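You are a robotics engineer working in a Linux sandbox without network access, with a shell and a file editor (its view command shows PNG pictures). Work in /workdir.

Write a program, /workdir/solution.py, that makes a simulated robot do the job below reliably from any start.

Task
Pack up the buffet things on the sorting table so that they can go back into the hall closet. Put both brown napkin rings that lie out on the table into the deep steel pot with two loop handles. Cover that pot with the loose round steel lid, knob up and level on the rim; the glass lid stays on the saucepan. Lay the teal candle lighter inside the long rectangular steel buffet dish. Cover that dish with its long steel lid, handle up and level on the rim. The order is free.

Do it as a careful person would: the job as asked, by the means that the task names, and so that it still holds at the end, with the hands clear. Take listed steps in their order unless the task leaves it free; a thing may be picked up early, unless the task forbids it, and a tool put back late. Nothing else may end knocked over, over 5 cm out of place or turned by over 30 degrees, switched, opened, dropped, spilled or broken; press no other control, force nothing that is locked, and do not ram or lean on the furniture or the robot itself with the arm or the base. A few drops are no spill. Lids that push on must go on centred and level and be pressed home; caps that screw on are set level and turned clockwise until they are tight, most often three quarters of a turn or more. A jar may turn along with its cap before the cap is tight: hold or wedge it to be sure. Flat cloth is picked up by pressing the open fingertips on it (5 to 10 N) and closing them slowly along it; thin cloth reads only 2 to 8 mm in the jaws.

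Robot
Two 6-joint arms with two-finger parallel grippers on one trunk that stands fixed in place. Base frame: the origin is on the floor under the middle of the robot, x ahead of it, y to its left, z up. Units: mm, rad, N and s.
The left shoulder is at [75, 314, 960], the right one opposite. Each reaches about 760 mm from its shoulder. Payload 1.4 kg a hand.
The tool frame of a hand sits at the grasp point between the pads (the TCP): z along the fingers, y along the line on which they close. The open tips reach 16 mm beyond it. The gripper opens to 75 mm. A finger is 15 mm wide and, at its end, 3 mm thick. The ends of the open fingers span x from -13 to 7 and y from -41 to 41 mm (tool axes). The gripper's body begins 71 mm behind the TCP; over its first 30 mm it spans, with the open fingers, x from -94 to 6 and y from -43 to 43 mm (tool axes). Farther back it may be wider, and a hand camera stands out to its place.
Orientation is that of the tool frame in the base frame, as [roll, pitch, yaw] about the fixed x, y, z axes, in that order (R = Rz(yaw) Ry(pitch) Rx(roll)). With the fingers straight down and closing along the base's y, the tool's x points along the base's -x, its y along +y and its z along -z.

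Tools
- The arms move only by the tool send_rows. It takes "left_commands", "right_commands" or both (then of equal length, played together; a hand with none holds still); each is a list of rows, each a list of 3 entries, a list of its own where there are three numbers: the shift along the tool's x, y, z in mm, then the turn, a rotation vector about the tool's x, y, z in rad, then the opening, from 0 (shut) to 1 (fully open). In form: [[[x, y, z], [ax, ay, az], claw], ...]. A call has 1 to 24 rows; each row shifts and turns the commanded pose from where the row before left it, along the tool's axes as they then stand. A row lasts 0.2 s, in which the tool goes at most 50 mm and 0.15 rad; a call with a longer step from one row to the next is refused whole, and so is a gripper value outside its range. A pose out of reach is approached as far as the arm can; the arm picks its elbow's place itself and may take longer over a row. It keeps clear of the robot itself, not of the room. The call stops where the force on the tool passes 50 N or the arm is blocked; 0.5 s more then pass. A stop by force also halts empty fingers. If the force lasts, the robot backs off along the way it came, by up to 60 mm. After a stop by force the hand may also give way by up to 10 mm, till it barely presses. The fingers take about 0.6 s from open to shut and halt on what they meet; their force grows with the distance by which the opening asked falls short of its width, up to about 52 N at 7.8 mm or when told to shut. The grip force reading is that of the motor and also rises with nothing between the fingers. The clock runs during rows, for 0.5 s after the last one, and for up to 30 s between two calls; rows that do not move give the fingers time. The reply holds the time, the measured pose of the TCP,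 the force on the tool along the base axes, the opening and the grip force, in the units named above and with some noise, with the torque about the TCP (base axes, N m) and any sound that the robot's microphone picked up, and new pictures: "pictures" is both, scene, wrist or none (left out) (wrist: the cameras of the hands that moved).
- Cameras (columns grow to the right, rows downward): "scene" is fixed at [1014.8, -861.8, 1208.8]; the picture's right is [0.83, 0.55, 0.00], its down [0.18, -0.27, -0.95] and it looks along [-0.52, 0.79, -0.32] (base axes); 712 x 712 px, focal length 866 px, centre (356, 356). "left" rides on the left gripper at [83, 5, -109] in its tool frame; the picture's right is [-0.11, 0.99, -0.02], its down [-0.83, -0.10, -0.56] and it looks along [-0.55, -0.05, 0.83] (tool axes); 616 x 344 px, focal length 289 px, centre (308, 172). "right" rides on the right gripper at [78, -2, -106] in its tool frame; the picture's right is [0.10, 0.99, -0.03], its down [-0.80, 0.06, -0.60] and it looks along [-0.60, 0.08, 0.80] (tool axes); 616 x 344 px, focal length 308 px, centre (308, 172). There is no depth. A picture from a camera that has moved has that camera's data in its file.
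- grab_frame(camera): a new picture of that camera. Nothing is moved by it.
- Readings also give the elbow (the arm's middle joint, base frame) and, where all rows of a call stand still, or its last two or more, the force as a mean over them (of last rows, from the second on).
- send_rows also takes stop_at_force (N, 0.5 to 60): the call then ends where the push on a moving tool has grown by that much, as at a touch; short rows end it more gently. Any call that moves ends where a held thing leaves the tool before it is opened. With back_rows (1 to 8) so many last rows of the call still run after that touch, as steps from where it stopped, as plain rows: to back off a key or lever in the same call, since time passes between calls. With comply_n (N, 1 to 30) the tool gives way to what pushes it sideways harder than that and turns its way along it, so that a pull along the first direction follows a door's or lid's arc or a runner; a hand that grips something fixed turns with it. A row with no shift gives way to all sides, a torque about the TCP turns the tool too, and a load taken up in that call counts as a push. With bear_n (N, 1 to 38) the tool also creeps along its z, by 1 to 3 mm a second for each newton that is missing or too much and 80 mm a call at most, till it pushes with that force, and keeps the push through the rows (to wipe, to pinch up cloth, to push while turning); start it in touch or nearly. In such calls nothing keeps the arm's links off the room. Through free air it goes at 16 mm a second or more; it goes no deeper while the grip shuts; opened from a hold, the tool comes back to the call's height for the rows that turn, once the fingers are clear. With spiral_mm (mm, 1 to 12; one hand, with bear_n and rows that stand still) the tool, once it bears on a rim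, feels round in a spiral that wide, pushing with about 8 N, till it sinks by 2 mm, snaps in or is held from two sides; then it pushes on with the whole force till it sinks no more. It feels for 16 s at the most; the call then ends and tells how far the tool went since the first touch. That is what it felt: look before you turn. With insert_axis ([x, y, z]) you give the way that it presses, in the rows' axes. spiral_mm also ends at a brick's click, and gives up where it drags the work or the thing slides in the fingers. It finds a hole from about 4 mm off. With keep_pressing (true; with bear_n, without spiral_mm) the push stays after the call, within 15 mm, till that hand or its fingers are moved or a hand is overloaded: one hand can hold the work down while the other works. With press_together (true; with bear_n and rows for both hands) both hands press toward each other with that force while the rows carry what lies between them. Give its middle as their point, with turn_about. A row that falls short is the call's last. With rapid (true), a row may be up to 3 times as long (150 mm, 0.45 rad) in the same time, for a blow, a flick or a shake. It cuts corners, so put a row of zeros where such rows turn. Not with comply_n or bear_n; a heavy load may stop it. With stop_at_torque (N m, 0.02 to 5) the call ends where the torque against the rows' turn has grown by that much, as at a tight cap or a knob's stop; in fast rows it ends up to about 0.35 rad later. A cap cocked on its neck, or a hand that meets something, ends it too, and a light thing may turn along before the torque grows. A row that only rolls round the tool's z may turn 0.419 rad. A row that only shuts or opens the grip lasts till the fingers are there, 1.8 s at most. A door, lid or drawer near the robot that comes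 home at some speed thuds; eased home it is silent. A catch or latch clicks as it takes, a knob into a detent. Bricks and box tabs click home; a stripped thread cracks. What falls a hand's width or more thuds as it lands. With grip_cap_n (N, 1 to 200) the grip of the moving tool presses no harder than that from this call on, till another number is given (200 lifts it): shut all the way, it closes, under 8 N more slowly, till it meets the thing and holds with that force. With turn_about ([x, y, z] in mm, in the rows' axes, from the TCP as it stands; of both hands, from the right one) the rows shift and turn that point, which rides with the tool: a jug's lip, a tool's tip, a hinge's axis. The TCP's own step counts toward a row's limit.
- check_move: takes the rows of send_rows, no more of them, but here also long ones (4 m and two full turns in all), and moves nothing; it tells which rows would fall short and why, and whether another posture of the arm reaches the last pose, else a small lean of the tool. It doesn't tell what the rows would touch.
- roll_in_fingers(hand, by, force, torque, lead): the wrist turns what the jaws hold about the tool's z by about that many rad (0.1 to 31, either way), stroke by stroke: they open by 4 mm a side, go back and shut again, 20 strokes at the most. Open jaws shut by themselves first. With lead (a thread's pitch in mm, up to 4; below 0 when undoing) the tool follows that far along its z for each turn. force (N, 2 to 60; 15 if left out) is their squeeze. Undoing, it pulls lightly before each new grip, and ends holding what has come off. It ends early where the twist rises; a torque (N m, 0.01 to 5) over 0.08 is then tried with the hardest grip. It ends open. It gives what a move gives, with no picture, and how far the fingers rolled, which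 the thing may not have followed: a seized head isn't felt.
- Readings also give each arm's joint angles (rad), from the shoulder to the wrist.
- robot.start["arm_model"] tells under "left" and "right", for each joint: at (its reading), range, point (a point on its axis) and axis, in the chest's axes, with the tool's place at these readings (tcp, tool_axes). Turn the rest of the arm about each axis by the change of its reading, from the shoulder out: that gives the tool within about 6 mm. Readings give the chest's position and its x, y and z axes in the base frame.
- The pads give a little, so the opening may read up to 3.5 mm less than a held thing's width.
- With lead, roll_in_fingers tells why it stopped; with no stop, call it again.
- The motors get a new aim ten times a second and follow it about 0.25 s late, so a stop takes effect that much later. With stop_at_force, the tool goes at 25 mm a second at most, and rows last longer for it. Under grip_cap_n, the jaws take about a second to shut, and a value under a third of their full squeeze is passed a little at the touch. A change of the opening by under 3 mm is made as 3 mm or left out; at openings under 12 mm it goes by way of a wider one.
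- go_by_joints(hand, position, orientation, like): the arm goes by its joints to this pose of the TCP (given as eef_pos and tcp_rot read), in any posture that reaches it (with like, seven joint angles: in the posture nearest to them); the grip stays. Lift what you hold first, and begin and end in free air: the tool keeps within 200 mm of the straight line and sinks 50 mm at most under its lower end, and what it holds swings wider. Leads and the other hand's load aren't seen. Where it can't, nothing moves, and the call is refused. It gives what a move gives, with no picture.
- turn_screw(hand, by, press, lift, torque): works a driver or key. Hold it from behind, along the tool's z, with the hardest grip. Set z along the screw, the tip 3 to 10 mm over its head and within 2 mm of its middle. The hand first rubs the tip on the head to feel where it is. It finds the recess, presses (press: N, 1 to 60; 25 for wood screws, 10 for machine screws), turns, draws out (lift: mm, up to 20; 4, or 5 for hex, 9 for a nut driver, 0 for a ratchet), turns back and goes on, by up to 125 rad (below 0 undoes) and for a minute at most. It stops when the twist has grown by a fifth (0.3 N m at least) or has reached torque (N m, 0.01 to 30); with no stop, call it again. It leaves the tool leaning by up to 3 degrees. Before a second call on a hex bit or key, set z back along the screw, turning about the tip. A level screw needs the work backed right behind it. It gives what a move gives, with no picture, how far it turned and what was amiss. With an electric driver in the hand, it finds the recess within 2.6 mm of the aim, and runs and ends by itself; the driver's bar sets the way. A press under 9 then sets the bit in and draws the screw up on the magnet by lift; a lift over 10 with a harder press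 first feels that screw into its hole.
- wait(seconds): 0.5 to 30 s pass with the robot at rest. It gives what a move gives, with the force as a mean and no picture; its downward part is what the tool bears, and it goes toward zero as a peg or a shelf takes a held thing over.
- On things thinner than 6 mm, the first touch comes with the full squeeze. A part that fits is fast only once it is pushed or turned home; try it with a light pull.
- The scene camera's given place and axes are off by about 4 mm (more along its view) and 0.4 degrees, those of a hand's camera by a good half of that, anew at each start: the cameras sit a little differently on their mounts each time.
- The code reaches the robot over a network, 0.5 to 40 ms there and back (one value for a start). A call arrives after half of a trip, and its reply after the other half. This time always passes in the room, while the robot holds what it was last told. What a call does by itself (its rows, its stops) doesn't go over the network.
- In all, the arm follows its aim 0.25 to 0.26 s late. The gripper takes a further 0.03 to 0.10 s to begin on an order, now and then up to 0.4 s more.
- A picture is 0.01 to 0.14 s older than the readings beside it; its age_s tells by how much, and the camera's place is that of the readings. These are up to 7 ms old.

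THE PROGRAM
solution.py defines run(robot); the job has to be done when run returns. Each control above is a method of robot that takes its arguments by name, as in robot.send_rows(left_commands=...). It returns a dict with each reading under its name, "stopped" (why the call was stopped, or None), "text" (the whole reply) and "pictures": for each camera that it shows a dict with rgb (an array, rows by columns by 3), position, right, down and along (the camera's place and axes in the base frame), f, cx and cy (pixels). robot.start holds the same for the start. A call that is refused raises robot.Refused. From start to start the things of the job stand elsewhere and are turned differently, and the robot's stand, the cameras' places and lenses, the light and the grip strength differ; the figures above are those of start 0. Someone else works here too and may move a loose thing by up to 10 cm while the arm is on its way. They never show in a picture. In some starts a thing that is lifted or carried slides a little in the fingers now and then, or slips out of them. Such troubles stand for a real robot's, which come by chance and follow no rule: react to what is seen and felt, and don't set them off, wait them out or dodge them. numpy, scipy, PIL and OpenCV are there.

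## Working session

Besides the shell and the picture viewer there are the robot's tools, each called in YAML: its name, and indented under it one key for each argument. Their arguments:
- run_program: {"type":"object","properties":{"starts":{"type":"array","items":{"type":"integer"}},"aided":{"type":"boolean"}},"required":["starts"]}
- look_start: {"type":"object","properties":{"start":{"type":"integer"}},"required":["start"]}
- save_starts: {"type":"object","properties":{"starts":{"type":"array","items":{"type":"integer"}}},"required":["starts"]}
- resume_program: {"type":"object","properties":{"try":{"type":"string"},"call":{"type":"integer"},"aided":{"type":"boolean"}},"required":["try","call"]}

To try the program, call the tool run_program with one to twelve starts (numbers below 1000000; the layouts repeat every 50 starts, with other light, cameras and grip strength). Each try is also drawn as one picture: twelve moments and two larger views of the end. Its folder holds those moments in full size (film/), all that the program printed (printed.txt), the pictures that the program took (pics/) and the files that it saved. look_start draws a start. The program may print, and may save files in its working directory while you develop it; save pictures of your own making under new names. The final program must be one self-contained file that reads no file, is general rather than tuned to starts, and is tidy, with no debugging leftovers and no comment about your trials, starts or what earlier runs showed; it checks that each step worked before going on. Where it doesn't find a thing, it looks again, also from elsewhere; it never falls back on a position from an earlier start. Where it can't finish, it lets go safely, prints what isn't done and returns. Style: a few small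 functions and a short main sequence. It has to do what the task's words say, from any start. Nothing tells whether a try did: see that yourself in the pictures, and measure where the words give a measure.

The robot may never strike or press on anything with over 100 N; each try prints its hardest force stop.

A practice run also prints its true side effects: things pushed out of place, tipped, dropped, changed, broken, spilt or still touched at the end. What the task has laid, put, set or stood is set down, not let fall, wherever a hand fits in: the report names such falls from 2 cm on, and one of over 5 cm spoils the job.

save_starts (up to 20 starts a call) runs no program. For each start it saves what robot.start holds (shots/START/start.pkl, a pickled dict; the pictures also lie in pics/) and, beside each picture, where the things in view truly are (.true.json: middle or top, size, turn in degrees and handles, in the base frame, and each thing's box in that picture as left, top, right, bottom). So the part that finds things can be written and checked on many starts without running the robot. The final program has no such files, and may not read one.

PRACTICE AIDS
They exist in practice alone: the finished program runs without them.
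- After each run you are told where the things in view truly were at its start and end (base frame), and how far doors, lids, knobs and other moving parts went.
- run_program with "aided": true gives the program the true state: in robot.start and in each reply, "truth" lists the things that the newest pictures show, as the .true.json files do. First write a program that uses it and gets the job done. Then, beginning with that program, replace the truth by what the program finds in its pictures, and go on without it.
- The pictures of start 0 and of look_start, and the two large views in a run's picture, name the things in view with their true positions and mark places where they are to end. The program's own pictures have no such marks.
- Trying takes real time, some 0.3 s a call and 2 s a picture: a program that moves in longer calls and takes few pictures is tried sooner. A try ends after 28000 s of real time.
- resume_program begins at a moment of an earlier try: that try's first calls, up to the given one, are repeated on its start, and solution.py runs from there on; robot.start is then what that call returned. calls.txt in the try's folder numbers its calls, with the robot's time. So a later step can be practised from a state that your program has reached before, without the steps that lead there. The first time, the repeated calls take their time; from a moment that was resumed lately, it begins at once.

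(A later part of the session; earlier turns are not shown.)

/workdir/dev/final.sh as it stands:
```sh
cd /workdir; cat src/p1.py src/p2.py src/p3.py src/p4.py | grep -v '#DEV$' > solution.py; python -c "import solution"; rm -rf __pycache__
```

```bash
cd /workdir && diff -rq src src_v6; cat runs/023_start152/printed.txt; sed -n 1,140p runs/023_start152/trace.txt | cut -c1-200
```

```text
[58] ring 1: the ring 1 is not where it was
[93] ring 1: the ring 1 can't be found
[159] ring 2: the ring 2 is not between the fingers
[348] All packed.
[348] cpu 146 mem 495
[3 3s] sent left [297.4, 301.1, 1079.1] lag [-0.4 -1.  -0.1] [-0.1 -0.3  0.3 -0.2 -0.1  0.3] F [2.9, -0.7, 3.7] open 75.0 
[3 3s]   miss [-0.4  1.1  0.7] [ 0.3 -0.3  0.1 -0.1 -0.1  0. ] of 234
[4 5s] sent right [298.4, -300.1, 1079.7] lag [-1.4  0.9 -0.7] [ 0.2 -0.6  0.6 -0.3 -0.1 -0.4] F [2.2, -0.1, 3.1] open 75.0 
[4 5s]   miss [ 0.6 -0.1  1.3] [ 0.   0.  -0.3  0.  -0.1  0.1] of 234
[5 5s] find dish scene 0.6 [529.   -88.19 800.  ] False False
[5 5s] route right 0.5
[6 16s] sent right [386.9, -166.2, 1006.8] lag [1.9 3.1 0.4] [ 0.2  0.3 -0.4 -0.3  0.2  0.4] F [-3.7, -1.6, -2.3] open 75.0 
[6 16s]   miss [-1.   0.1 -3.2] [-0.   0.2  0.3 -0.1  0.2 -0.2] of 431
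[8 16s] better right dish 0.66 0.66 False
[8 16s] better scene dish 0.59 0.59 False
[8 16s]    measure dish {'right': 0.68, 'scene': 0.68} [1.34] [0.3, 0.8]
[8 16s] LOOK dish True  true-est [-5.5 -2.   2. ] yaw 0.0 tilt 0/0.0
[8 16s] find pot scene 0.56 [536.91 109.89 801.54] False False
[8 16s] route right 0.4
[9 21s] sent right [294.3, -298.8, 1079.2] lag [0.  0.6 3.4] [ 0.  -0.2 -0.6  0.3  0.2  0.2] F [0.9, 1.7, -2.7] open 75.0 
[9 21s]   miss [-2.1 -1.1  1.1] [-0.2 -0.6  0.3  0.   0.   0.3] of 443
[9 21s] route left 0.4
[10 24s] sent left [381.9, 101.7, 1137.4] lag [-0.5 -3.4  1.1] [-0.4  0.3 -0.6  0.3 -0.2  0.7] F [-3.5, 1.8, -3.9] open 75.0 
[10 24s]   miss [ 0.1 -1.1 -4. ] [-0.1  0.5  0.2  0.1 -0.1 -0.4] of 418
[12 24s]    chk scene dish like 0.70 surprise 0.1
[12 24s] better left pot 0.56 0.57 False
[12 24s] better scene pot 0.53 0.55 True
[12 24s]    measure pot {'left': 0.54, 'scene': 0.62} [1.14, 1.1, 1.13, 1.04] [2.9, 2.0]
[12 24s]    measure pot {'left': 0.57, 'scene': 0.62} [1.19, 1.16, 1.14, 1.15] [0.6, 1.5]
[12 24s] evidence pot 0.25 0.3
[12 24s]    measure pot {'left': 0.56, 'scene': 0.62} [1.17, 1.09, 1.13, 1.1] [4.5, 2.3]
[12 24s]    measure pot {'scene': 0.54, 'left': 0.67} [1.17, 1.2, 1.15, 1.12] [0.9, 4.8]
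[12 24s]    measure pot {'left': 0.67, 'scene': 0.62} [1.28] [0.2, 0.4]
[12 24s] LOOK pot True  true-est [-2.1  3.6 -0.3] yaw 3.5 tilt 0/0.0
[12 24s] find dish lid scene 0.62 [ 510.8  -460.59  804.24] False False
[12 24s] route left 0.4
[13 31s] sent left [300.9, 294.4, 1081.6] lag [-1.7  1.4 -0.1] [ 0.1 -0.3  0.2  0.1  0.3 -0.1] F [0.3, -1.7, 0.1] open 75.0 
[13 31s]   miss [-0.3 -0.   2.6] [-0.1 -0.5 -0.2 -0.1  0.2  0.2] of 419
[13 31s] route right 0.4
[14 36s] sent right [412.2, -394.1, 1066.6] lag [ 0.5 -0.9 -2. ] [-0.3  0.4  0.3 -0.3  0.6 -0.4] F [-0.2, 0.6, 3.1] open 75.0 
[14 36s]   miss [ 1.6 -0.2 -2.2] [ 0.2  0.6 -0.2  0.  -0.2 -0. ] of 715
[16 36s] better scene dish lid 0.61 0.61 False
[16 36s]    measure dish lid {'right': 0.65, 'scene': 0.74} [1.38] [0.9, 0.2]
[16 36s] LOOK dish lid True  true-est [-2.6  4.7 -1.7] yaw 0.2 tilt 0/0.0
[16 36s] route right 0.4
[17 43s] sent right [301.6, -297.0, 1076.4] lag [-1.4 -0.   2.9] [ 0.3 -0.2 -0.6  0.6 -0.3  0.3] F [-0.1, -1.2, -3.1] open 75.0 
[17 43s]   miss [ 0.7 -0.3 -0.2] [-0.1 -0.1  0.2 -0.3  0.1 -0. ] of 714
[17 43s] route left 0.4
[18 47s] sent left [430.3, 261.4, 1008.7] lag [ 1.   2.4 -2.3] [ 0.3  0.4  0.2 -0.3  0.3 -0.5] F [-2.2, 1.4, -1.0] open 75.0 
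[18 47s]   miss [-0.4 -1.3 -3.4] [-0.2  0.4  0.1  0.  -0.   0.4] of 446
[19 47s] find ring 1 left 0.66 [582.29 266.22 805.09] False False
[19 47s] route left 0.3
[20 50s] sent left [489.4, 243.3, 1009.2] lag [ 1.9  0.6 -1.6] [ 0.2  0.6 -0.7  0.2 -0.1 -0.1] F [-6.6, 1.9, -3.6] open 75.0 
[20 50s]   miss [-0.9 -0.   0.9] [ 0.1 -0.3  0.2  0.  -0.2 -0.1] of 126
[22 50s]    chk left pot like 0.63 surprise 4.9
[22 50s]    chk scene pot like 0.61 surprise 0.1
[22 50s] better left ring 1 0.58 0.62 True
[22 50s]    measure ring 1 {'left': 0.62} [0.54, 0.56, 0.51, 0.56] [1.9]
[22 50s]    measure ring 1 {'scene': 0.59, 'left': 0.67} [1.15, 1.25, 1.14, 1.16] [1.1, 3.4]
[22 50s] evidence ring 1 0.17 0.36
[22 50s]    measure ring 1 {'left': 0.63} [0.6, 0.62] [1.9]
[22 50s]    measure ring 1 {'scene': 0.54, 'left': 0.69} [1.21, 1.21, 1.14, 1.17] [1.2, 3.1]
[22 50s]    measure ring 1 {'left': 0.69, 'scene': 0.58} [1.26, 1.26, 1.2, 1.21] [0.1, 0.1]
[22 50s] LOOK ring 1 True  true-est [-0.9  2.3 -0.5] yaw 30.9 tilt 0/0.0
[22 50s] route left 0.3
[23 54s] sent left [467.6, 384.9, 1086.0] lag [-1.6  1.3  4.7] [-0.  -0.6  0.1 -0.1  0.6 -0.1] F [6.9, -1.8, 3.9] open 75.0 
[23 54s]   miss [ 1.   1.8 -0.9] [ 0.2  0.2  0.  -0.2  0.  -0.4] of 162
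[24 54s] find pot lid left 0.72 [584.45 426.22 805.22] False False
[24 54s] route left 0.5
[25 61s] sent left [433.1, 401.3, 1021.4] lag [ 3.6  2.  -1.9] [ 0.2  0.5 -0.1 -0.8 -0.4 -0.4] F [-3.3, -1.7, -2.5] open 75.0 
[25 61s]   miss [-1.2 -1.2  1.3] [-0.2  0.1 -0.5  0.7  0.3  0.4] of 701
[27 61s]    chk left ring 1 like 0.75 surprise 1.6
[27 61s]    chk scene ring 1 like 0.66 surprise 0.3
[27 61s] better scene pot lid 0.45 0.5 False
[27 61s]    measure pot lid {'scene': 0.51, 'left': 0.89} [1.38, 1.39, 1.34, 1.33] [0.2, 0.9]
[27 61s] LOOK pot lid True  true-est [-0.1  3.7 -1.1] yaw -12.6 tilt 0/0.0
[27 61s] route left 0.1
[28 65s] sent left [474.0, 390.3, 1040.2] lag [-0.7  1.1  4.8] [ 0.4 -0.6  0.2 -0.3 -0.7  0.1] F [3.3, 1.1, 0.5] open 75.0 
[28 65s]   miss [ 0.7 -0.5 -2.1] [-0.2 -0.   0.4 -0.5  0.4  0. ] of 307
[29 65s] route left 0.5
[30 69s] sent left [301.8, 297.4, 1078.4] lag [-2.7  0.4 -0.3] [-0.2 -0.3  0.3  0.3  0.3 -0.6] F [1.8, 0.7, 0.7] open 75.0 
[30 69s]   miss [-0.2 -0.   1.7] [ 0.2 -0.3 -0.1  0.  -0.3  0. ] of 501
[30 69s] route right 0.4
[31 75s] sent right [462.0, -197.5, 1096.4] lag [ 0.9  1.8 -0.9] [ 0.3  0.4 -0.2  0.  -0.4  0.2] F [-3.2, -1.3, -1.2] open 75.0 
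[31 75s]   miss [-0.4 -0.8  0.5] [-0.1  0.1 -0.4  0.5  0.2  0. ] of 654
[32 75s] find lighter right 0.7 [ 587.23 -262.98  804.98] False False
[32 75s] route right 0.3
[33 78s] sent right [530.1, -231.6, 1013.4] lag [ 1.5 -1.6 -2.8] [-0.2  0.7 -0.6  0.2 -0.2 -0.3] F [-0.6, 0.0, 1.0] open 75.0 
[33 78s]   miss [1.2 0.6 1.4] [ 0.1 -0.4  0.4 -0.7 -0.2 -0.1] of 297
[35 78s]    chk right dish like 0.74 surprise 2.0
[35 78s]    chk scene dish like 0.67 surprise 0.3
[35 78s]    chk scene dish lid like 0.78 surprise 0.1
[35 78s] better scene lighter 0.48 0.51 True
[35 78s]    measure lighter {'scene': 0.51, 'right': 0.86} [1.36, 1.36, 1.31, 1.31] [0.6, 10.3]
[35 78s]    measure lighter {'right': 0.79, 'scene': 0.58} [1.35, 1.34, 1.31, 1.31] [0.2, 0.9]
[35 78s] evidence lighter 0.47 0.46
[35 78s]    measure lighter {'scene': 0.51, 'right': 0.86} [1.35, 1.36, 1.3, 1.31] [0.5, 10.2]
[35 78s]    measure lighter {'scene': 0.48, 'right': 0.88} [1.35, 1.35, 1.31, 1.31] [0.8, 0.3]
[35 78s]    measure lighter {'scene': 0.58, 'right': 0.88} [1.45, 1.45, 1.38, 1.38] [0.8, 0.1]
[35 78s] LOOK lighter True  true-est [ 0.7  6.  -1.1] yaw 0.2 tilt 0/0.0
[35 78s] route right 0.2
[36 84s] sent right [524.4, -271.6, 1013.2] lag [-0.6  0.3  4.6] [-0.  -0.5 -0.2  0.1  0.2 -0. ] F [9.6, 2.5, 4.4] open 75.0 
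[36 84s]   miss [-0.2 -0.8 -2.4] [-0.2  0.1  0.3 -0.   0.2  0.3] of 262
[37 84s] route right 0.5
[38 90s] sent right [473.8, -311.3, 1026.9] lag   F [-4.0, 1.6, -2.1] open 75.0 
[39 92s] sent right [495.8, -330.6, 1046.7] lag [ 0.5  0.5 -1.1] [-0.1  0.2  0.2 -0.1  0.6 -0.3] F [-6.6, 3.9, -3.6] open 75.0 
[39 92s]   miss [ 0.7 -0.5  1.7] [ 0.1  0.4 -1.1  0.8 -0.4 -0.3] of 982
[40 92s] find ring 2 left 0.53 [516.23 238.07 805.04] False False
[40 92s] route right 0.5
[41 96s] sent right [300.4, -295.9, 1075.4] lag [-2.4 -0.2  0.7] [ 0.4 -0.2 -0.   0.5 -0.6  0. ] F [3.6, -0.6, 3.6] open 75.0 
[41 96s]   miss [-1.2  1.  -1.6] [-0.1 -0.7  1.  -0.6  0.5  0.3] of 421
[41 96s] route left 0.6
[42 100s] sent left [537.7, 234.7, 1017.3] lag [ 2.8 -2.1 -0.6] [-0.3  0.7 -0.6 -0.2  0.6 -0.3] F [-6.1, 3.7, -3.0] open 75.0 
[42 100s]   miss [ 0. -0. -2.] [ 0.1  0.1  0.2 -0.1 -0.3 -0.3] of 454
[44 100s]    chk left pot like 0.60 surprise 4.8
[44 100s]    chk scene pot like 0.62 surprise 0.4
[44 100s]    chk left ring 1 like 0.78 surprise 2.1
[44 100s]    chk scene ring 1 like 0.62 surprise 0.1
[44 100s] better left ring 2 0.66 0.67 False
[44 100s]    chk scene pot lid like 0.60 surprise 0.1
[44 100s] better scene pot lid 0.51 0.53 False
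[44 100s]    measure ring 2 {'left': 0.69} [0.68] [1.2]
[44 100s] LOOK ring 2 True  true-est [-0.2 -8.2 -0.5] yaw -20.6 tilt 180/0.0
[44 100s] route left 0.4
[45 104s] sent left [405.9, 130.5, 1089.5] lag [-1.9  0.9  6.1] [-0.3 -0.8 -0.   0.1  0.6  0.1] F [3.4, -2.8, 0.0] open 75.0 
[45 104s]   miss [ 0.7 -0.9  0.1] [-0.   0.4 -0.5  0.2  0.1  0.3] of 184
[47 104s]    chk left dish like 0.67 surprise 6.5
[47 104s]    chk scene dish like 0.69 surprise 0.2
[47 104s]    chk scene ring 1 like 0.68 surprise 0.3
[47 104s]    measure pot {'left': 0.64, 'scene': 0.65} [1.28] [5.0, 0.3]
[47 104s] LOOK pot True  true-est [-1.1  4.  -1.7] yaw 1.8 tilt 0/0.0
[47 104s] route left 0.4
[48 108s] sent left [539.5, 243.3, 1005.5] lag [ 1.7  0.4 -4.1] [ 0.2  0.8 -0.6  0.2 -0.3 -0.4] F [-7.1, 1.9, -2.4] open 75.0 
[48 108s]   miss [-1.9  1.1  0.7] [-0.  -0.4  0.6  0.1  0.2 -0.1] of 195
[50 108s]    chk left pot like 0.60 surprise 4.0
[50 108s]    chk scene pot like 0.65 surprise 0.5
[50 108s]    chk scene pot lid like 0.58 surprise 0.1
[50 108s] better scene pot lid 0.49 0.51 False
[50 108s]    measure ring 1 {'scene': 0.62, 'left': 0.77} [1.37, 1.38, 1.27, 1.31] [0.1, 2.3]
[50 108s] LOOK ring 1 True  true-est [-0.7  3.2 -0.9] yaw 30.9 tilt 0/0.0
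[50 108s] placed ring 1 [ -51.3 -151.6   -0.5] tilt 0.0 yaw -116.2
[50 108s] transfer ring 1 8.8
[50 108s] route right 0.4
[51 113s] sent right [270.4, -113.1, 1089.5] lag [ 1.1  1.4 -2. ] [ 0.   0.4  0.1 -0.3  0.2  0.3] F [0.2, -1.2, 1.2] open 75.0 
[51 113s]   miss [-1.1  1.2 -0.4] [ 0.4  0.2 -0.2  0.2 -0.1 -0.3] of 241
```

```bash
cd /workdir && sh dev/final.sh && wc -l solution.py && awk 'length>120' solution.py | wc -l; grep -n -i "TRACE\|#DEV\|pickle\|open(\|truth\|debug" solution.py | head; sed -n 1,240p solution.py
```

```text
1220 solution.py
0
"""Packs the buffet things: rings into the pot, lighter into the dish, a lid on each.

The things are found by matching their outlines in the pictures. One Kalman filter holds their
poses together with the errors of the joints and cameras. Grips and paths are searched for reach
and clearance, and every step is checked by sight. Units: mm and rad; poses are 4x4 matrices.
"""
import contextlib
import copy
import functools
import itertools
from dataclasses import dataclass

import cv2
import numpy as np
from numpy.linalg import inv, norm
from scipy.spatial.transform import Rotation

DEG = np.pi / 180
RNG = np.random.default_rng(0)


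# ---------------------------------------------------------------- geometry

def rigid(x=0, y=0, z=0, rx=0, ry=0, rz=0):
    """The pose with this shift and rotation vector; arrays give a stack of poses."""
    v = np.stack(np.broadcast_arrays(x, y, z, rx, ry, rz), -1).astype(float)
    pose = np.zeros(v.shape[:-1] + (4, 4))
    turn = Rotation.from_rotvec(v[..., 3:].reshape(-1, 3)).as_matrix()
    pose[..., :3, :3] = turn.reshape(v.shape[:-1] + (3, 3))
    pose[..., :3, 3], pose[..., 3, 3] = v[..., :3], 1
    return pose


def between(a, b):
    """Shift and rotation vector that lead from pose a to pose b, in the axes of a."""
    step = inv(a) @ b
    turn = Rotation.from_matrix(step[..., :3, :3].reshape(-1, 3, 3)).as_rotvec()
    return np.concatenate([step[..., :3, 3], turn.reshape(step.shape[:-2] + (3,))], -1)


def turned(pose, vectors):
    return vectors @ np.swapaxes(pose[..., :3, :3], -1, -2)


def placed(pose, points):
    return turned(pose, points) + pose[..., None, :3, 3]


def unit(v):
    return v / (np.sqrt((v * v).sum(-1, keepdims=True)) + 1e-9)


def ramp(values, start, end):
    return ((values - start) / (end - start)).clip(0, 1)


def heading(pose):
    return np.arctan2(pose[..., 1, 0], pose[..., 0, 0])


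def grid(xs, ys, zs):
    return np.stack(np.meshgrid(xs, ys, zs), -1).reshape(-1, 3).astype(float)


def search(cost, count, size):
    """The choices from -1 to 1 that cost least, and that cost: the best of random ones are bred."""
    tries = RNG.uniform(-1, 1, (4 * size, count))
    for spread in (0.3, 0.2, 0.12, 0.07, 0.04, 0.02, 0):
        costs = cost(tries.T)
        best = tries[np.argsort(costs)[:size // 12]]
        tries = np.vstack([best, RNG.normal(best.repeat(11, 0), spread).clip(-1, 1)])
    return best[0], costs.min()


# ---------------------------------------------------------------- the robot's build

SIDE = {"left": 1, "right": -1}
ROOT = {hand: np.array([60.0, 300.0 * side, 960.0]) for hand, side in SIDE.items()}
FLANGE_TO_TOOL = rigid(ry=np.pi) @ rigid(44, 0, 166.3)
UPPER_ARM, FOREARM, FOREARM_BEND = 264, np.hypot(245, 60), np.arctan2(60, 245)
JOINT_RANGE = np.array([[-2.5, -1.53, 0.03, -1.53, -1.53, -2.05], [2.5, 2.05, 3.05, 1.53, 1.53, 2.05]])
STIFFNESS = np.array([80, 80, 80, 10, 10, 10])  # N m per rad
OPEN = 75.0


def forward(hand, joints):
    swing, shoulder, elbow, pitch, tilt, roll = np.moveaxis(joints, -1, 0)
    return (rigid(*ROOT[hand], rz=swing) @ rigid(20, ry=shoulder) @ rigid(z=UPPER_ARM, ry=elbow - np.pi / 2)
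            @ rigid(245, 0, 60, ry=pitch - np.pi / 2) @ rigid(z=-74, rx=tilt) @ rigid(rz=roll) @ FLANGE_TO_TOOL)


def inverse(hand, pose):
    """Joint angles for tool poses, and how much reach is to spare (about mm, below 0 if none)."""
    flange = pose @ inv(FLANGE_TO_TOOL)
    x, y, z = np.moveaxis(flange[..., :3, 3] - ROOT[hand], -1, 0)
    swing = np.arctan2(y, x)
    m = rigid(rz=-swing) @ flange
    pitch, tilt = np.arctan2(m[..., 0, 2], m[..., 2, 2]), -np.arcsin(m[..., 1, 2].clip(-1, 1))
    roll = np.arctan2(m[..., 1, 0], m[..., 1, 1])
    out, up = np.hypot(x, y) - 20 + 74 * np.sin(pitch), z + 74 * np.cos(pitch)
    span = np.hypot(out, up)
    fold = np.arccos(((span ** 2 - UPPER_ARM ** 2 - FOREARM ** 2) / (2 * UPPER_ARM * FOREARM)).clip(-1, 1))
    shoulder = np.arctan2(out, up) - np.arctan2(FOREARM * np.sin(fold), UPPER_ARM + FOREARM * np.cos(fold))
    elbow = fold + FOREARM_BEND
    joints = np.stack([swing, shoulder, elbow, pitch + np.pi - shoulder - elbow, tilt, roll], -1)
    to_stop = np.minimum(joints - JOINT_RANGE[0], JOINT_RANGE[1] - joints).min(-1)
    return joints, np.minimum(UPPER_ARM + FOREARM - span, 100 * (to_stop - 0.05))


def feasible(joints):
    """The nearest joint angles that are in range, with the elbow not quite stretched."""
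    return (joints + max(0, FOREARM_BEND + 0.24 - joints[2]) * np.array([0, -0.5, 1, -0.5, 0, 0])).clip(*JOINT_RANGE)


def sag(hand, joints):
    """How far the joints must be aimed off to hold up one newton."""
    return (forward(hand, joints + 1e-3 * np.eye(6)) - forward(hand, joints))[:, 2, 3] / STIFFNESS


def hand_parts(opening):
    """Points on the convex parts of a hand, in its tool frame: fingers, body, wrist and camera."""
    sections = [(16, -5, 3), (6, -15, 5), (-8, -28, 8), (-20, -41, 13), (-33, -57, 21),
                (-46, -92, 27), (-66, -92, 27)]
    fingers = [np.vstack([grid(np.linspace(front, 7, 3), side * (opening / 2 + np.array([0, thick])), z)
                          for z, front, thick in sections]) for side in (1, -1)]
    body = grid(np.linspace(-94, 6, 5), [-43, 0, 43], [-62, -82])
    wrist = grid([-74, -44, -14], [-30, 30], [-82, -260])
    camera = np.vstack([grid(np.arange(10, 80, 8), 0, -113), grid([78, 90, 102], [-20, 20], [-105, -130])])
    return fingers + [body, wrist, camera]


def robot_parts(hand, joints, opening):
    """Points on the convex parts of an arm, its hand and the mast, in the base frame."""
    shoulder = rigid(*ROOT[hand], rz=joints[0]) @ rigid(20, ry=joints[1])
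    elbow = shoulder @ rigid(z=UPPER_ARM, ry=joints[2] - np.pi / 2)
    chain = [ROOT[hand] - [0, 0, 60], shoulder[:3, 3], elbow[:3, 3], *placed(elbow, grid([55, 245], 0, 60))]
    ball, mast = 40 * unit(grid([-1, 0, 1], [-1, 0, 1], [-1, 0, 1])), grid([-52, -18], [-17, 17], [890, 1500])
    links = [np.vstack([a + ball, b + ball]) for a, b in zip(chain, chain[1:])]
    return [mast, *links, *(placed(forward(hand, joints), part) for part in hand_parts(opening))]


# ---------------------------------------------------------------- the things' shapes

def loop(a, b, r, z, n, bulge=0, at=(0, 0)):
    """Edge points (place, direction, bulge) at distance r round a level rectangle of half sides a, b."""
    angles = np.linspace(0, np.pi / 2, 90) + np.arange(4)[:, None] * np.pi / 2
    corners = np.array([[a, b], [-a, b], [-a, -b], [a, -b]])[:, None]
    line = (corners + r * np.stack([np.cos(angles), np.sin(angles)], -1)).reshape(-1, 2)
    way = np.r_[0, np.cumsum(norm(np.roll(line, -1, 0) - line, axis=1))]
    x, y, angle = (np.interp((np.arange(n) + 0.5) / n * way[-1], way, v) for v in
                   (np.r_[line[:, 0], line[0, 0]], np.r_[line[:, 1], line[0, 1]], np.r_[angles.ravel(), 2 * np.pi]))
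    return np.stack(np.broadcast_arrays(x + at[0], y + at[1], z, -np.sin(angle), np.cos(angle), 0, bulge), -1)


def rod(start, end, radius, n):
    """Edge points on both flanks of a cylinder."""
    along = unit(np.subtract(end, start))
    return np.array([[*p, *(sign * along), radius] for sign in (1, -1) for p in np.linspace(start, end, n)])


def pot_handles(n):
    return np.vstack([rod((s * 108, -15, 108), (s * 108, 15, 108), 4, n + 1) for s in (1, -1)]
                     + [rod((s * 86, y, 108), (s * 98, y, 108), 4, n) for s in (1, -1) for y in (28.5, -28.5)])


@dataclass(eq=False)
class Shape:
    """A kind of thing, in a frame at the middle of its foot."""
    edges: np.ndarray   # see loop and rod
    face: np.ndarray    # points that show its colour
    colour: str
    solids: list        # (x, y, a, b, inner r, outer r, bottom, top): upright walls round rectangles
    size_doubt: float = 0.005
    roughness: float = 0.4
    covered: np.ndarray = None  # the edges of a container that can't be mistaken for those of its lid

    def __post_init__(self):
        self.foot = np.vstack([loop(a, b, r, 0, int(4 + (a + b + r) / 8), at=(x, y))[:, :3]
                               for x, y, a, b, _, r, bottom, _ in self.solids if bottom == 0])
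        self.foot = self.foot[self.ground_distance(self.foot) > -1]

    def radii(self, points):
        """For each solid, how far points lie from its rectangle, and its extents."""
        px, py, _ = np.moveaxis(points, -1, 0)
        for x, y, a, b, *extents in self.solids:
            yield np.sqrt((abs(px - x) - a).clip(0) ** 2 + (abs(py - y) - b).clip(0) ** 2), *extents

    def distance(self, points, from_above=False):
        """How far points lie outside the shape, below 0 inside. From above, what it overhangs counts as inside."""
        z = points[..., 2]
        return np.minimum.reduce([np.maximum.reduce([inner - r, r - outer, z - top, bottom * (not from_above) - 3 - z])
                                  for r, inner, outer, bottom, top in self.radii(points)])

    def ground_distance(self, points):
        """How far points lie outside the ground that the shape stands on."""
        return np.minimum.reduce([r - outer for r, _, outer, bottom, _ in self.radii(points) if bottom == 0])


FULL = -99
RING = Shape(
    np.vstack([loop(0, 0, 22.5, 27, 16), loop(0, 0, 22, 0.5, 16), rod((0, 0, 6), (0, 0, 22), 23.2, 3)]),
    np.vstack([loop(0, 0, 19, 23, 8), loop(0, 0, 19, 10, 8)])[:, :3], "brown",
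    [(0, 0, 0, 0, 19, 23.5, 0, 28)], size_doubt=0.05, roughness=0.8)
ON_ITS_SIDE = rigid(z=23, rx=90 * DEG) @ rigid(z=-14)
ROLLED_RING = Shape(
    np.hstack([placed(ON_ITS_SIDE, RING.edges[:, :3]), turned(ON_ITS_SIDE, RING.edges[:, 3:6]), RING.edges[:, 6:]]),
    placed(ON_ITS_SIDE, RING.face), "brown",
    [(0, 0, 21, 12, FULL, 2, 0, 32), (0, 0, 11, 12, FULL, 2, 0, 42)], size_doubt=0.05, roughness=1.5)
POT = Shape(
    np.vstack([loop(0, 0, 83, 121, 36), loop(0, 0, 75.5, 121.5, 36), rod((0, 0, 20), (0, 0, 95), 76, 5),
               pot_handles(2)]),
    loop(0, 0, 62, 121, 16)[:, :3], "steel",
    [(0, 0, 0, 0, FULL, 74, 0, 3), (0, 0, 0, 0, 74, 80, 0, 120), (0, 0, 0, 0, 74, 82, 120, 122)]
    + [(s * 96, 0, 12, 28, FULL, 5, 106, 112) for s in (1, -1)], covered=pot_handles(4))
POT_LID = Shape(
    np.vstack([loop(0, 0, 83, 4.7, 48), loop(0, 0, 10.5, 45, 14, bulge=6)]),
    loop(0, 0, 70, 8, 16)[:, :3], "steel",
    [(0, 0, 0, 0, FULL, 83, 0, 6), (0, 0, 0, 0, FULL, 50, 0, 14), (0, 0, 0, 0, FULL, 16.5, 0, 52)])
DISH = Shape(
    np.vstack([loop(117.5, 43.2, 45, 64, 64), loop(117.5, 43.2, 31.5, 64, 48), loop(119.7, 44.8, 18.5, 2, 32)]),
    loop(117, 43, 25, 64, 16)[:, :3], "steel",
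    [(0, 0, 117.5, 43, *wall) for wall in ((FULL, 22, 0, 3), (22, 28, 0, 30), (28, 33, 30, 62), (29, 45, 62, 64))],
    covered=np.empty((0, 7)))
DISH_LID = Shape(
    np.vstack([loop(117, 42.7, 45.5, 1, 72), rod((-38, 0, 70), (38, 0, 70), 4.5, 9)]
              + [rod((x, 0, 48), (x, 0, 60), 4.5, 3) for x in (50, -50)]),
    loop(100, 30, 10, 42, 16)[:, :3], "steel",
    [(0, 0, 117, 43, FULL, r, 0, top) for r, top in ((45, 2), (28, 22), (12, 42))] + [(0, 0, 50, 0, FULL, 5, 0, 75)])
LIGHTER = Shape(
    np.vstack([loop(46, 3.5, 0.5, 9, 28, bulge=8.5, at=(3, 0)), rod((-43.5, 5, 9), (-43.5, -5, 9), 8.5, 3)[:3],
               rod((66, 3.5, 8.5), (174, 3.5, 8.5), 3.5, 8), rod((14, -36, 9), (43, -36, 9), 2.2, 4),
               rod((3, -19, 9), (4.6, -28, 9), 2.2, 2), rod((53, -19, 9), (53, -28, 9), 2.2, 2)]),
    grid([-48, -45, -40, -28, -14, 0, 14, 48], [-3, 3], 10), "teal",
    [(3, 0, 51, 8, FULL, 4, 0, 20), (115, 3, 60, 0, FULL, 4, 0, 13), (28, -26, 22, 10, FULL, 3, 0, 13)], roughness=2.5)
SHAPES = {"pot": [POT], "pot lid": [POT_LID], "ring 1": [RING, ROLLED_RING], "ring 2": [RING, ROLLED_RING],
          "dish": [DISH], "dish lid": [DISH_LID], "lighter": [LIGHTER]}
CONTAINER = {"ring 1": "pot", "ring 2": "pot", "lighter": "dish", "dish lid": "dish", "pot lid": "pot"}


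# ---------------------------------------------------------------- matching shapes in a picture
```

```bash
cd /workdir && awk 'NR>140' runs/023_start152/trace.txt | grep -v "miss \|route\|chk" | sed -n 1,110p | cut -c1-170
```

```text
[52 117s] sent left [559.0, 287.1, 915.3] lag [ 2.9  0.3 -3.6] [ 0.2  0.6 -0.1 -0.7 -0.3  0.3] F [-6.1, 1.0, -1.1] open 38.1 
[55 117s] better left ring 1 0.66 0.69 False
[55 117s]    measure ring 1 {'scene': 0.68, 'left': 0.68} [1.24, 1.35] [0.2, 3.9]
[55 117s] LOOK ring 1 True  true-est [ 0.2  2.6 -1.4] yaw 30.9 tilt 0/0.0
[56 122s] sent left [589.0, 275.9, 855.6] lag [-0.6  1.1 -8.6] [ 0.2  1.   0.  -0.3 -0.4  0.2] F [-0.8, -0.1, 1.9] open 38.1 
[58 122s]    measure ring 1 {'left': 0.02, 'scene': 0.28} [0.89, 0.89, 0.84, 0.84] [21.8, 0.2]
[58 122s] LOOK ring 1 False  true-est [-70.8 -20.4  -1.4] yaw -9.1 tilt 180/0.0
[58 122s] PRINT ring 1: the ring 1 is not where it was
[59 125s] sent left [588.9, 276.1, 882.6] lag [ 2.6  0.6 12.5] [ 0.1 -1.2 -0.4  0.1 -0.1 -0. ] F [0.1, 0.5, -3.3] open 38.1 
[60 128s] sent left [300.9, 302.2, 1081.3] lag [-2.1 -0.3  1.5] [ 0.2 -0.6  0.1  0.1 -0.5 -0.4] F [0.1, -1.0, -3.5] open 38.1 
[61 130s] sent left [300.3, 302.5, 1081.7] lag [-1.5 -0.6  1.1] [ 0.  -0.5  0.2 -0.  -0.3 -0.1] F [1.4, -1.2, 0.0] open 75.0 
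[62 133s] sent right [303.1, -298.7, 1074.9] lag [-1.2  0.2 -2.2] [-0.   0.4  0.1  0.4  0.1 -0. ] F [3.6, 1.7, 4.3] open 75.0 
[63 134s] sent right [302.8, -299.1, 1073.6] lag [-0.9  0.6 -0.9] [ 0.1  0.3 -0.1  0.4  0.  -0. ] F [0.5, 1.3, 1.8] open 75.0 
[64 138s] sent left [341.7, 136.4, 1098.6] lag [-0.8 -1.6  1. ] [-0.6  0.2 -0.2  0.2  0.8  0.5] F [-2.3, 4.2, -3.7] open 75.0 
[66 138s]    measure pot {'left': 0.66, 'scene': 0.63} [1.28] [2.3, 0.2]
[66 138s] LOOK pot True  true-est [-0.7  4.1 -2.9] yaw 1.7 tilt 0/0.0
[67 143s] sent left [583.5, 234.5, 1020.5] lag [ 4.6  0.1 -2. ] [ 0.3  0.7 -0.5 -0.6 -0.5 -0.5] F [-4.8, 1.3, -1.9] open 75.0 
[69 143s]    measure ring 1 {'left': 0.09, 'scene': 0.27} [0.89, 0.89, 0.84, 0.84] [15.7, 0.4]
[69 143s] LOOK ring 1 False  true-est [-70.9 -20.2  -1.7] yaw -9.1 tilt 180/0.0
[71 148s] sent left [472.9, 203.5, 1037.5] lag [ 1.  -1.8 -0.7] [-0.4  0.2  0.  -0.2  0.6 -0.4] F [-3.9, 2.0, -3.0] open 75.0 
[73 151s] sent left [495.5, 382.8, 1086.7] lag [-0.3 -0.3  4.2] [ 0.  -0.7  0.2 -0.4 -0.2 -0.1] F [3.1, 0.1, 1.4] open 75.0 
[75 157s] sent left [492.0, 350.9, 1034.9] lag   F [-9.6, -2.7, -6.5] open 75.0 
[76 160s] sent left [530.5, 356.8, 1044.4] lag [ 1.1  0.3 -3.6] [ 0.1  0.2  0.6 -0.5 -0.2  0.7] F [-7.8, -4.2, -3.2] open 75.0 
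[78 164s] sent left [300.8, 300.3, 1074.3] lag [-2.4  0.5 -0.7] [-0.1 -0.5  0.5  0.   0.3 -0.4] F [1.8, 0.3, 1.4] open 75.0 
[79 168s] sent right [453.6, -136.5, 1019.2] lag [ 3.1  2.7 -0.4] [ 0.1  0.8 -0.7 -0.2  0.8 -0.2] F [-5.4, -0.6, -1.9] open 75.0 
[81 171s] sent right [559.2, -241.2, 1126.5] lag [ 2.6 -1.  -1.1] [-0.1  1.3 -2.1  1.1 -0.1  0. ] F [-5.2, -0.4, -4.4] open 75.0 
[83 174s] sent right [509.3, -387.2, 1021.7] lag [-0.5 -0.7 -4.5] [-0.2  0.6  0.1  0.1  0.4  0.5] F [0.8, 0.5, 1.0] open 75.0 
[84 174s] find ring 1 scene 0.41 [ 764.2  -386.83  806.58] False True
[85 180s] sent right [616.0, -378.8, 1033.7] lag [ 0.7 -0.5 -4.6] [ 0.1  0.1  0.9 -0.8 -0.4  0.5] F [-0.5, -0.6, 1.0] open 75.0 
[87 180s] better scene ring 1 0.41 0.42 False
[87 180s]    measure ring 1 {'right': 0.29, 'scene': 0.41} [0.89, 0.89, 0.84, 0.84] [3.4, 0.1]
[87 180s] LOOK ring 1 False  true-est [-243.2  618.8   -2.1] yaw -48.1 tilt 180/0.0
[88 184s] sent right [619.1, -398.7, 1017.7] lag [-0.5 -1.5  6.9] [-0.3 -0.9  0.4 -0.4  0.6  0.5] F [6.7, -0.2, 1.1] open 75.0 
[90 184s] better scene ring 1 0.38 0.43 False
[90 184s]    measure ring 1 {'right': 0.23, 'scene': 0.4} [0.89, 0.89, 0.84, 0.84] [13.2, 0.2]
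[90 184s] LOOK ring 1 False  true-est [-243.2  618.8   -2.1] yaw -48.1 tilt 180/0.0
[91 188s] sent right [559.8, -301.3, 1016.0] lag [-1.3 -1.  -0.5] [-0.3  0.3 -0.4  0.6  0.5 -0.2] F [1.3, 0.1, 0.2] open 75.0 
[93 188s] better scene ring 1 0.4 0.41 True
[93 188s]    measure ring 1 {'right': 0.26, 'scene': 0.4} [0.89, 0.89, 0.84, 0.84] [9.0, 0.1]
[93 188s] LOOK ring 1 False  true-est [-243.2  618.8   -2.1] yaw -48.1 tilt 180/0.0
[93 188s] PRINT ring 1: the ring 1 can't be found
[94 190s] sent left [300.9, 300.2, 1074.2] lag [-2.5  0.6 -0.6] [-0.1 -0.5  0.5  0.1  0.3 -0.4] F [1.9, 0.5, 2.3] open 75.0 
[95 193s] sent right [302.1, -298.7, 1078.0] lag [-5.1  2.1 -1. ] [ 0.9 -0.8  0.8  0.3 -0.9 -1.2] F [3.8, -0.8, 2.1] open 75.0 
[96 194s] sent right [302.1, -298.6, 1078.0] lag [-5.1  2.  -1. ] [ 0.9 -0.8  0.8  0.3 -0.9 -1.2] F [3.4, 0.0, 1.8] open 75.0 
[98 199s] sent left [452.9, 176.7, 1063.1] lag [ 2.1 -3.3 -0. ] [-0.4  0.5 -0.5 -0.2 -0.2  0.5] F [-7.5, 0.3, -5.1] open 75.0 
[100 205s] sent left [475.9, 368.4, 1002.6] lag [ 0.2  2.2 -1.5] [ 0.1  0.5 -0.2  0.2  0.6 -0. ] F [7.3, -0.6, 3.4] open 75.0 
[101 205s] find ring 1 left 0.57 [504.62 306.99 806.58] False False
[102 210s] sent left [474.8, 299.6, 1006.4] lag [-0.5 -0.   3. ] [ 0.2 -0.7  0.5 -0.4 -0.3  0.4] F [8.6, 2.3, 3.5] open 75.0 
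[104 210s] better left ring 1 0.6 0.63 False
[104 210s]    measure ring 1 {'left': 0.62} [0.61] [0.4]
[104 210s] LOOK ring 1 True  true-est [-7.1  1.6 -2.1] yaw 12.6 tilt 0/0.0
[104 210s] placed ring 1 [  30.5 -201.    -0.3] tilt 0.0 yaw -97.9
[104 210s] transfer ring 1 6.8
[105 215s] sent right [265.4, -115.2, 1088.5] lag [ 1.8  3.  -1.1] [ 0.3  0.7 -0.3 -0.3 -0.1  0.1] F [0.8, -1.2, 0.5] open 75.0 
[106 220s] sent left [452.6, 322.6, 905.2] lag [-1.5 -0.9 -5.4] [-0.3  0.7  0.2  0.   0.3 -0.3] F [-0.4, 0.5, 1.0] open 38.1 
[109 220s] better right ring 1 0.44 0.47 False
[109 220s]    measure ring 1 {'left': 0.64, 'right': 0.71} [1.35] [4.6, 0.0]
[109 220s] LOOK ring 1 True  true-est [ 0.9  4.6 -2.9] yaw 12.6 tilt 0/0.0
[110 226s] sent left [487.2, 312.0, 857.7] lag [ 0.1 -1.9 -4.2] [-0.4  0.6  0.2 -0.4  0.5 -0.3] F [-0.6, 0.9, 1.4] open 38.1 
[112 226s]    measure ring 1 {'left': 0.67} [0.66] [0.0]
[112 226s] LOOK ring 1 True  true-est [ 0.7  4.6 -2.9] yaw 12.6 tilt 0/0.0
[113 229s] sent left [488.8, 310.9, 853.2] lag [-1.2 -1.5 -6.4] [-0.4  0.8  0.3 -0.4  0.5  0.1] F [-0.6, 0.5, 2.1] open 38.1 
[114 230s] sent left [486.9, 310.9, 828.4] lag [-1.6 -0.8 -5.8] [-0.3  1.  -0.3  0.1  0.4  0.7] F [0.5, 0.1, 1.3] open 38.1 
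[116 230s]    measure ring 1 {} [-0.01] []
[116 230s] LOOK ring 1 False  true-est [ 0.7  4.6 -2.9] yaw 12.6 tilt 0/0.0
[117 233s] sent left [487.3, 311.4, 828.2] lag [-2.  -1.3 -5.6] [-0.3  1.1 -0.5  0.6  0.3  0.3] F [0.1, 0.0, 3.5] open 7.7 
[118 234s] sent left [485.2, 310.8, 858.8] lag [ 4.3 -1.   9.6] [-0.2 -0.9 -0.7  0.2  0.2  0.1] F [0.2, 0.3, -3.7] open 7.7 
[121 234s]    measure pot {'right': 0.65, 'scene': 0.61} [1.24, 1.25, 1.25, 1.17, 1.17, 1.17] [0.6, 0.3]
[121 234s] LOOK pot True  true-est [-0.1  3.5 -4.2] yaw 1.7 tilt 0/0.0
[121 234s]    measure ring 1 {'left': 0.67} [0.66] [3.0]
[121 234s] LOOK ring 1 True  true-est [-1.1  0.3 -4.8] yaw 5.8 tilt 6/9.2
[121 234s] seat ring 1 3.5
[122 242s] sent left [502.2, 120.4, 982.9] lag [ 2.3  0.3 -5.8] [ 0.   1.3 -0.9  0.3  0.5  0.5] F [1.5, -0.4, 2.5] open 5.1 
[125 242s]    measure pot {'left': 0.65, 'right': 0.64, 'scene': 0.63} [1.91] [0.5, 0.3, 0.2]
[125 242s] LOOK pot True  true-est [-0.2  3.2 -4.2] yaw 1.9 tilt 0/0.0
[125 242s]    measure ring 1 {'left': 0.68} [0.44, 0.44, 0.46, 0.62] [3.7]
[125 242s] LOOK ring 1 True  true-est [ 0.2 -1.  -6.6] yaw 14.2 tilt 16/16.0
[125 242s] seat ring 1 3.5
[126 249s] sent left [533.0, 130.9, 857.4] lag [3.1 0.5 5.9] [ 0.2 -0.7 -0.  -0.3 -0.1 -0.5] F [4.9, -2.9, 0.0] open 5.1 
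[127 250s] sent left [532.3, 133.0, 848.8] lag [4.  0.4 7.4] [ 0.3 -0.7 -0.2 -0.3 -0.2 -0.2] F [5.8, -3.5, -0.5] open 5.1 
[128 252s] sent left [533.7, 132.9, 840.0] lag [ 0.7  0.7 -5.7] [ 0.2  1.1 -0.7  0.2 -0.2  0.3] F [-0.4, -0.1, 1.6] open 5.1 
[129 253s] sent left [533.7, 132.3, 840.4] lag [ 0.   0.6 -0.4] [ 0.1  0.   0.1 -0.  -0.1 -0. ] F [3.8, -1.4, 0.9] open 5.1 
[130 254s] sent left [533.3, 132.7, 839.4] lag [0.4 0.2 0.6] [ 0.1  0.1 -0.3  0.2 -0.   0. ] F [2.8, -0.9, 0.9] open 19.2 
[131 256s] sent left [532.7, 133.2, 871.7] lag [ 2.5 -0.9  9.5] [ 0.  -0.7 -0.9  0.6 -0.   0. ] F [-0.1, 1.4, -1.9] open 19.2 
[132 260s] sent left [299.5, 303.5, 1078.0] lag [-1.7  0.   0.2] [-0.2 -0.3  0.2  0.1  0.4  0.5] F [3.6, 0.8, 3.5] open 19.2 
[133 262s] sent left [298.9, 303.9, 1078.5] lag [-1.1 -0.4 -0.3] [-0.2 -0.1  0.2  0.1  0.3  0.4] F [1.4, 0.5, 0.5] open 74.9 
[134 265s] sent right [308.0, -298.7, 1072.5] lag [0.5 1.2 0.3] [ 0.1  0.2 -0.3  0.2  0.2 -0. ] F [-3.6, 1.0, -3.8] open 75.0 
[135 266s] sent right [307.9, -298.7, 1072.5] lag [0.6 1.2 0.3] [ 0.1  0.3 -0.3  0.2  0.2 -0. ] F [-2.5, 0.6, -3.9] open 75.0 
[136 270s] sent left [492.7, 131.8, 1020.6] lag [ 2.  -2.5 -2.5] [-0.4  1.2 -1.2  0.5  0.7 -0.3] F [-2.9, 3.4, -1.8] open 74.9 
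[138 270s]    measure pot {'left': 0.66, 'scene': 0.63} [1.28] [0.3, 0.3]
[138 270s]    measure ring 1 {'left': 0.62} [0.61] [0.5]
[138 270s] LOOK ring 1 True  true-est [-1.8  3.8 -3.5] yaw 14.7 tilt 0/0.3
[138 270s] placed ring 1 [-21.7 -33.7   3.8] tilt 0.3 yaw -53.0
[139 277s] sent left [496.0, 108.4, 1087.1] lag   F [-10.1, 0.2, -6.2] open 74.9 
[140 279s] sent left [505.0, 109.4, 1101.2] lag [ 1.1 -0.8 -2.7] [ 0.1  0.1  0.7 -0.6 -0.5  0.5] F [4.2, -1.1, 3.6] open 74.9 
[142 279s]    measure pot {'left': 0.65, 'scene': 0.63} [1.27] [2.3, 0.2]
[142 279s] LOOK pot True  true-est [ 0.1  3.8 -4.2] yaw 1.1 tilt 0/0.0
[143 283s] sent left [522.4, 207.8, 1034.6] lag [ 0.2 -1.3  3.6] [-0.2 -0.5  0.2 -0.5 -0.  -0. ] F [4.9, 0.7, 2.2] open 74.9 
[145 283s]    measure ring 2 {'left': 0.78} [0.77] [0.2]
[145 283s] LOOK ring 2 True  true-est [-3.1  1.2 -3.3] yaw -20.6 tilt 180/0.0
[145 283s] placed ring 2 [  13.3 -125.9   -0.3] tilt 0.0 yaw -105.4
[145 283s] transfer ring 2 5.9
[146 288s] sent right [271.0, -112.7, 1090.6] lag [-0.6  1.   0. ] [ 0.4 -0.   0.  -0.1 -0.4 -0.4] F [1.9, 0.1, 3.0] open 75.0 
[147 291s] sent left [528.9, 276.4, 918.4] lag [ 0.  -0.8 -4.8] [-0.3  0.7 -0.2  0.   0.7 -0.1] F [1.8, 0.7, 0.2] open 37.8 
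[150 291s] better left pot 0.41 0.43 True
[150 291s]    measure pot {'scene': 0.46, 'left': 0.64, 'right': 0.6} [1.66, 1.63, 1.69, 1.61, 1.61, 1.65] [0.3, 3.3, 0.4]
[150 291s]    measure pot {'scene': 0.59, 'left': 0.53, 'right': 0.64} [1.75, 1.74, 1.75, 1.68, 1.68, 1.72] [0.2, 1.4, 0.1]
[150 291s] evidence pot 0.35 0.41
[150 291s]    measure pot {'right': 0.52, 'scene': 0.54, 'left': 0.63} [1.66, 1.67, 1.67, 1.66, 1.59, 1.65] [0.7, 0.6, 1.7]
[150 291s]    measure pot {'left': 0.54, 'right': 0.64, 'scene': 0.59} [1.76, 1.75, 1.76, 1.68, 1.71, 1.72] [1.3, 0.1, 0.2]
```

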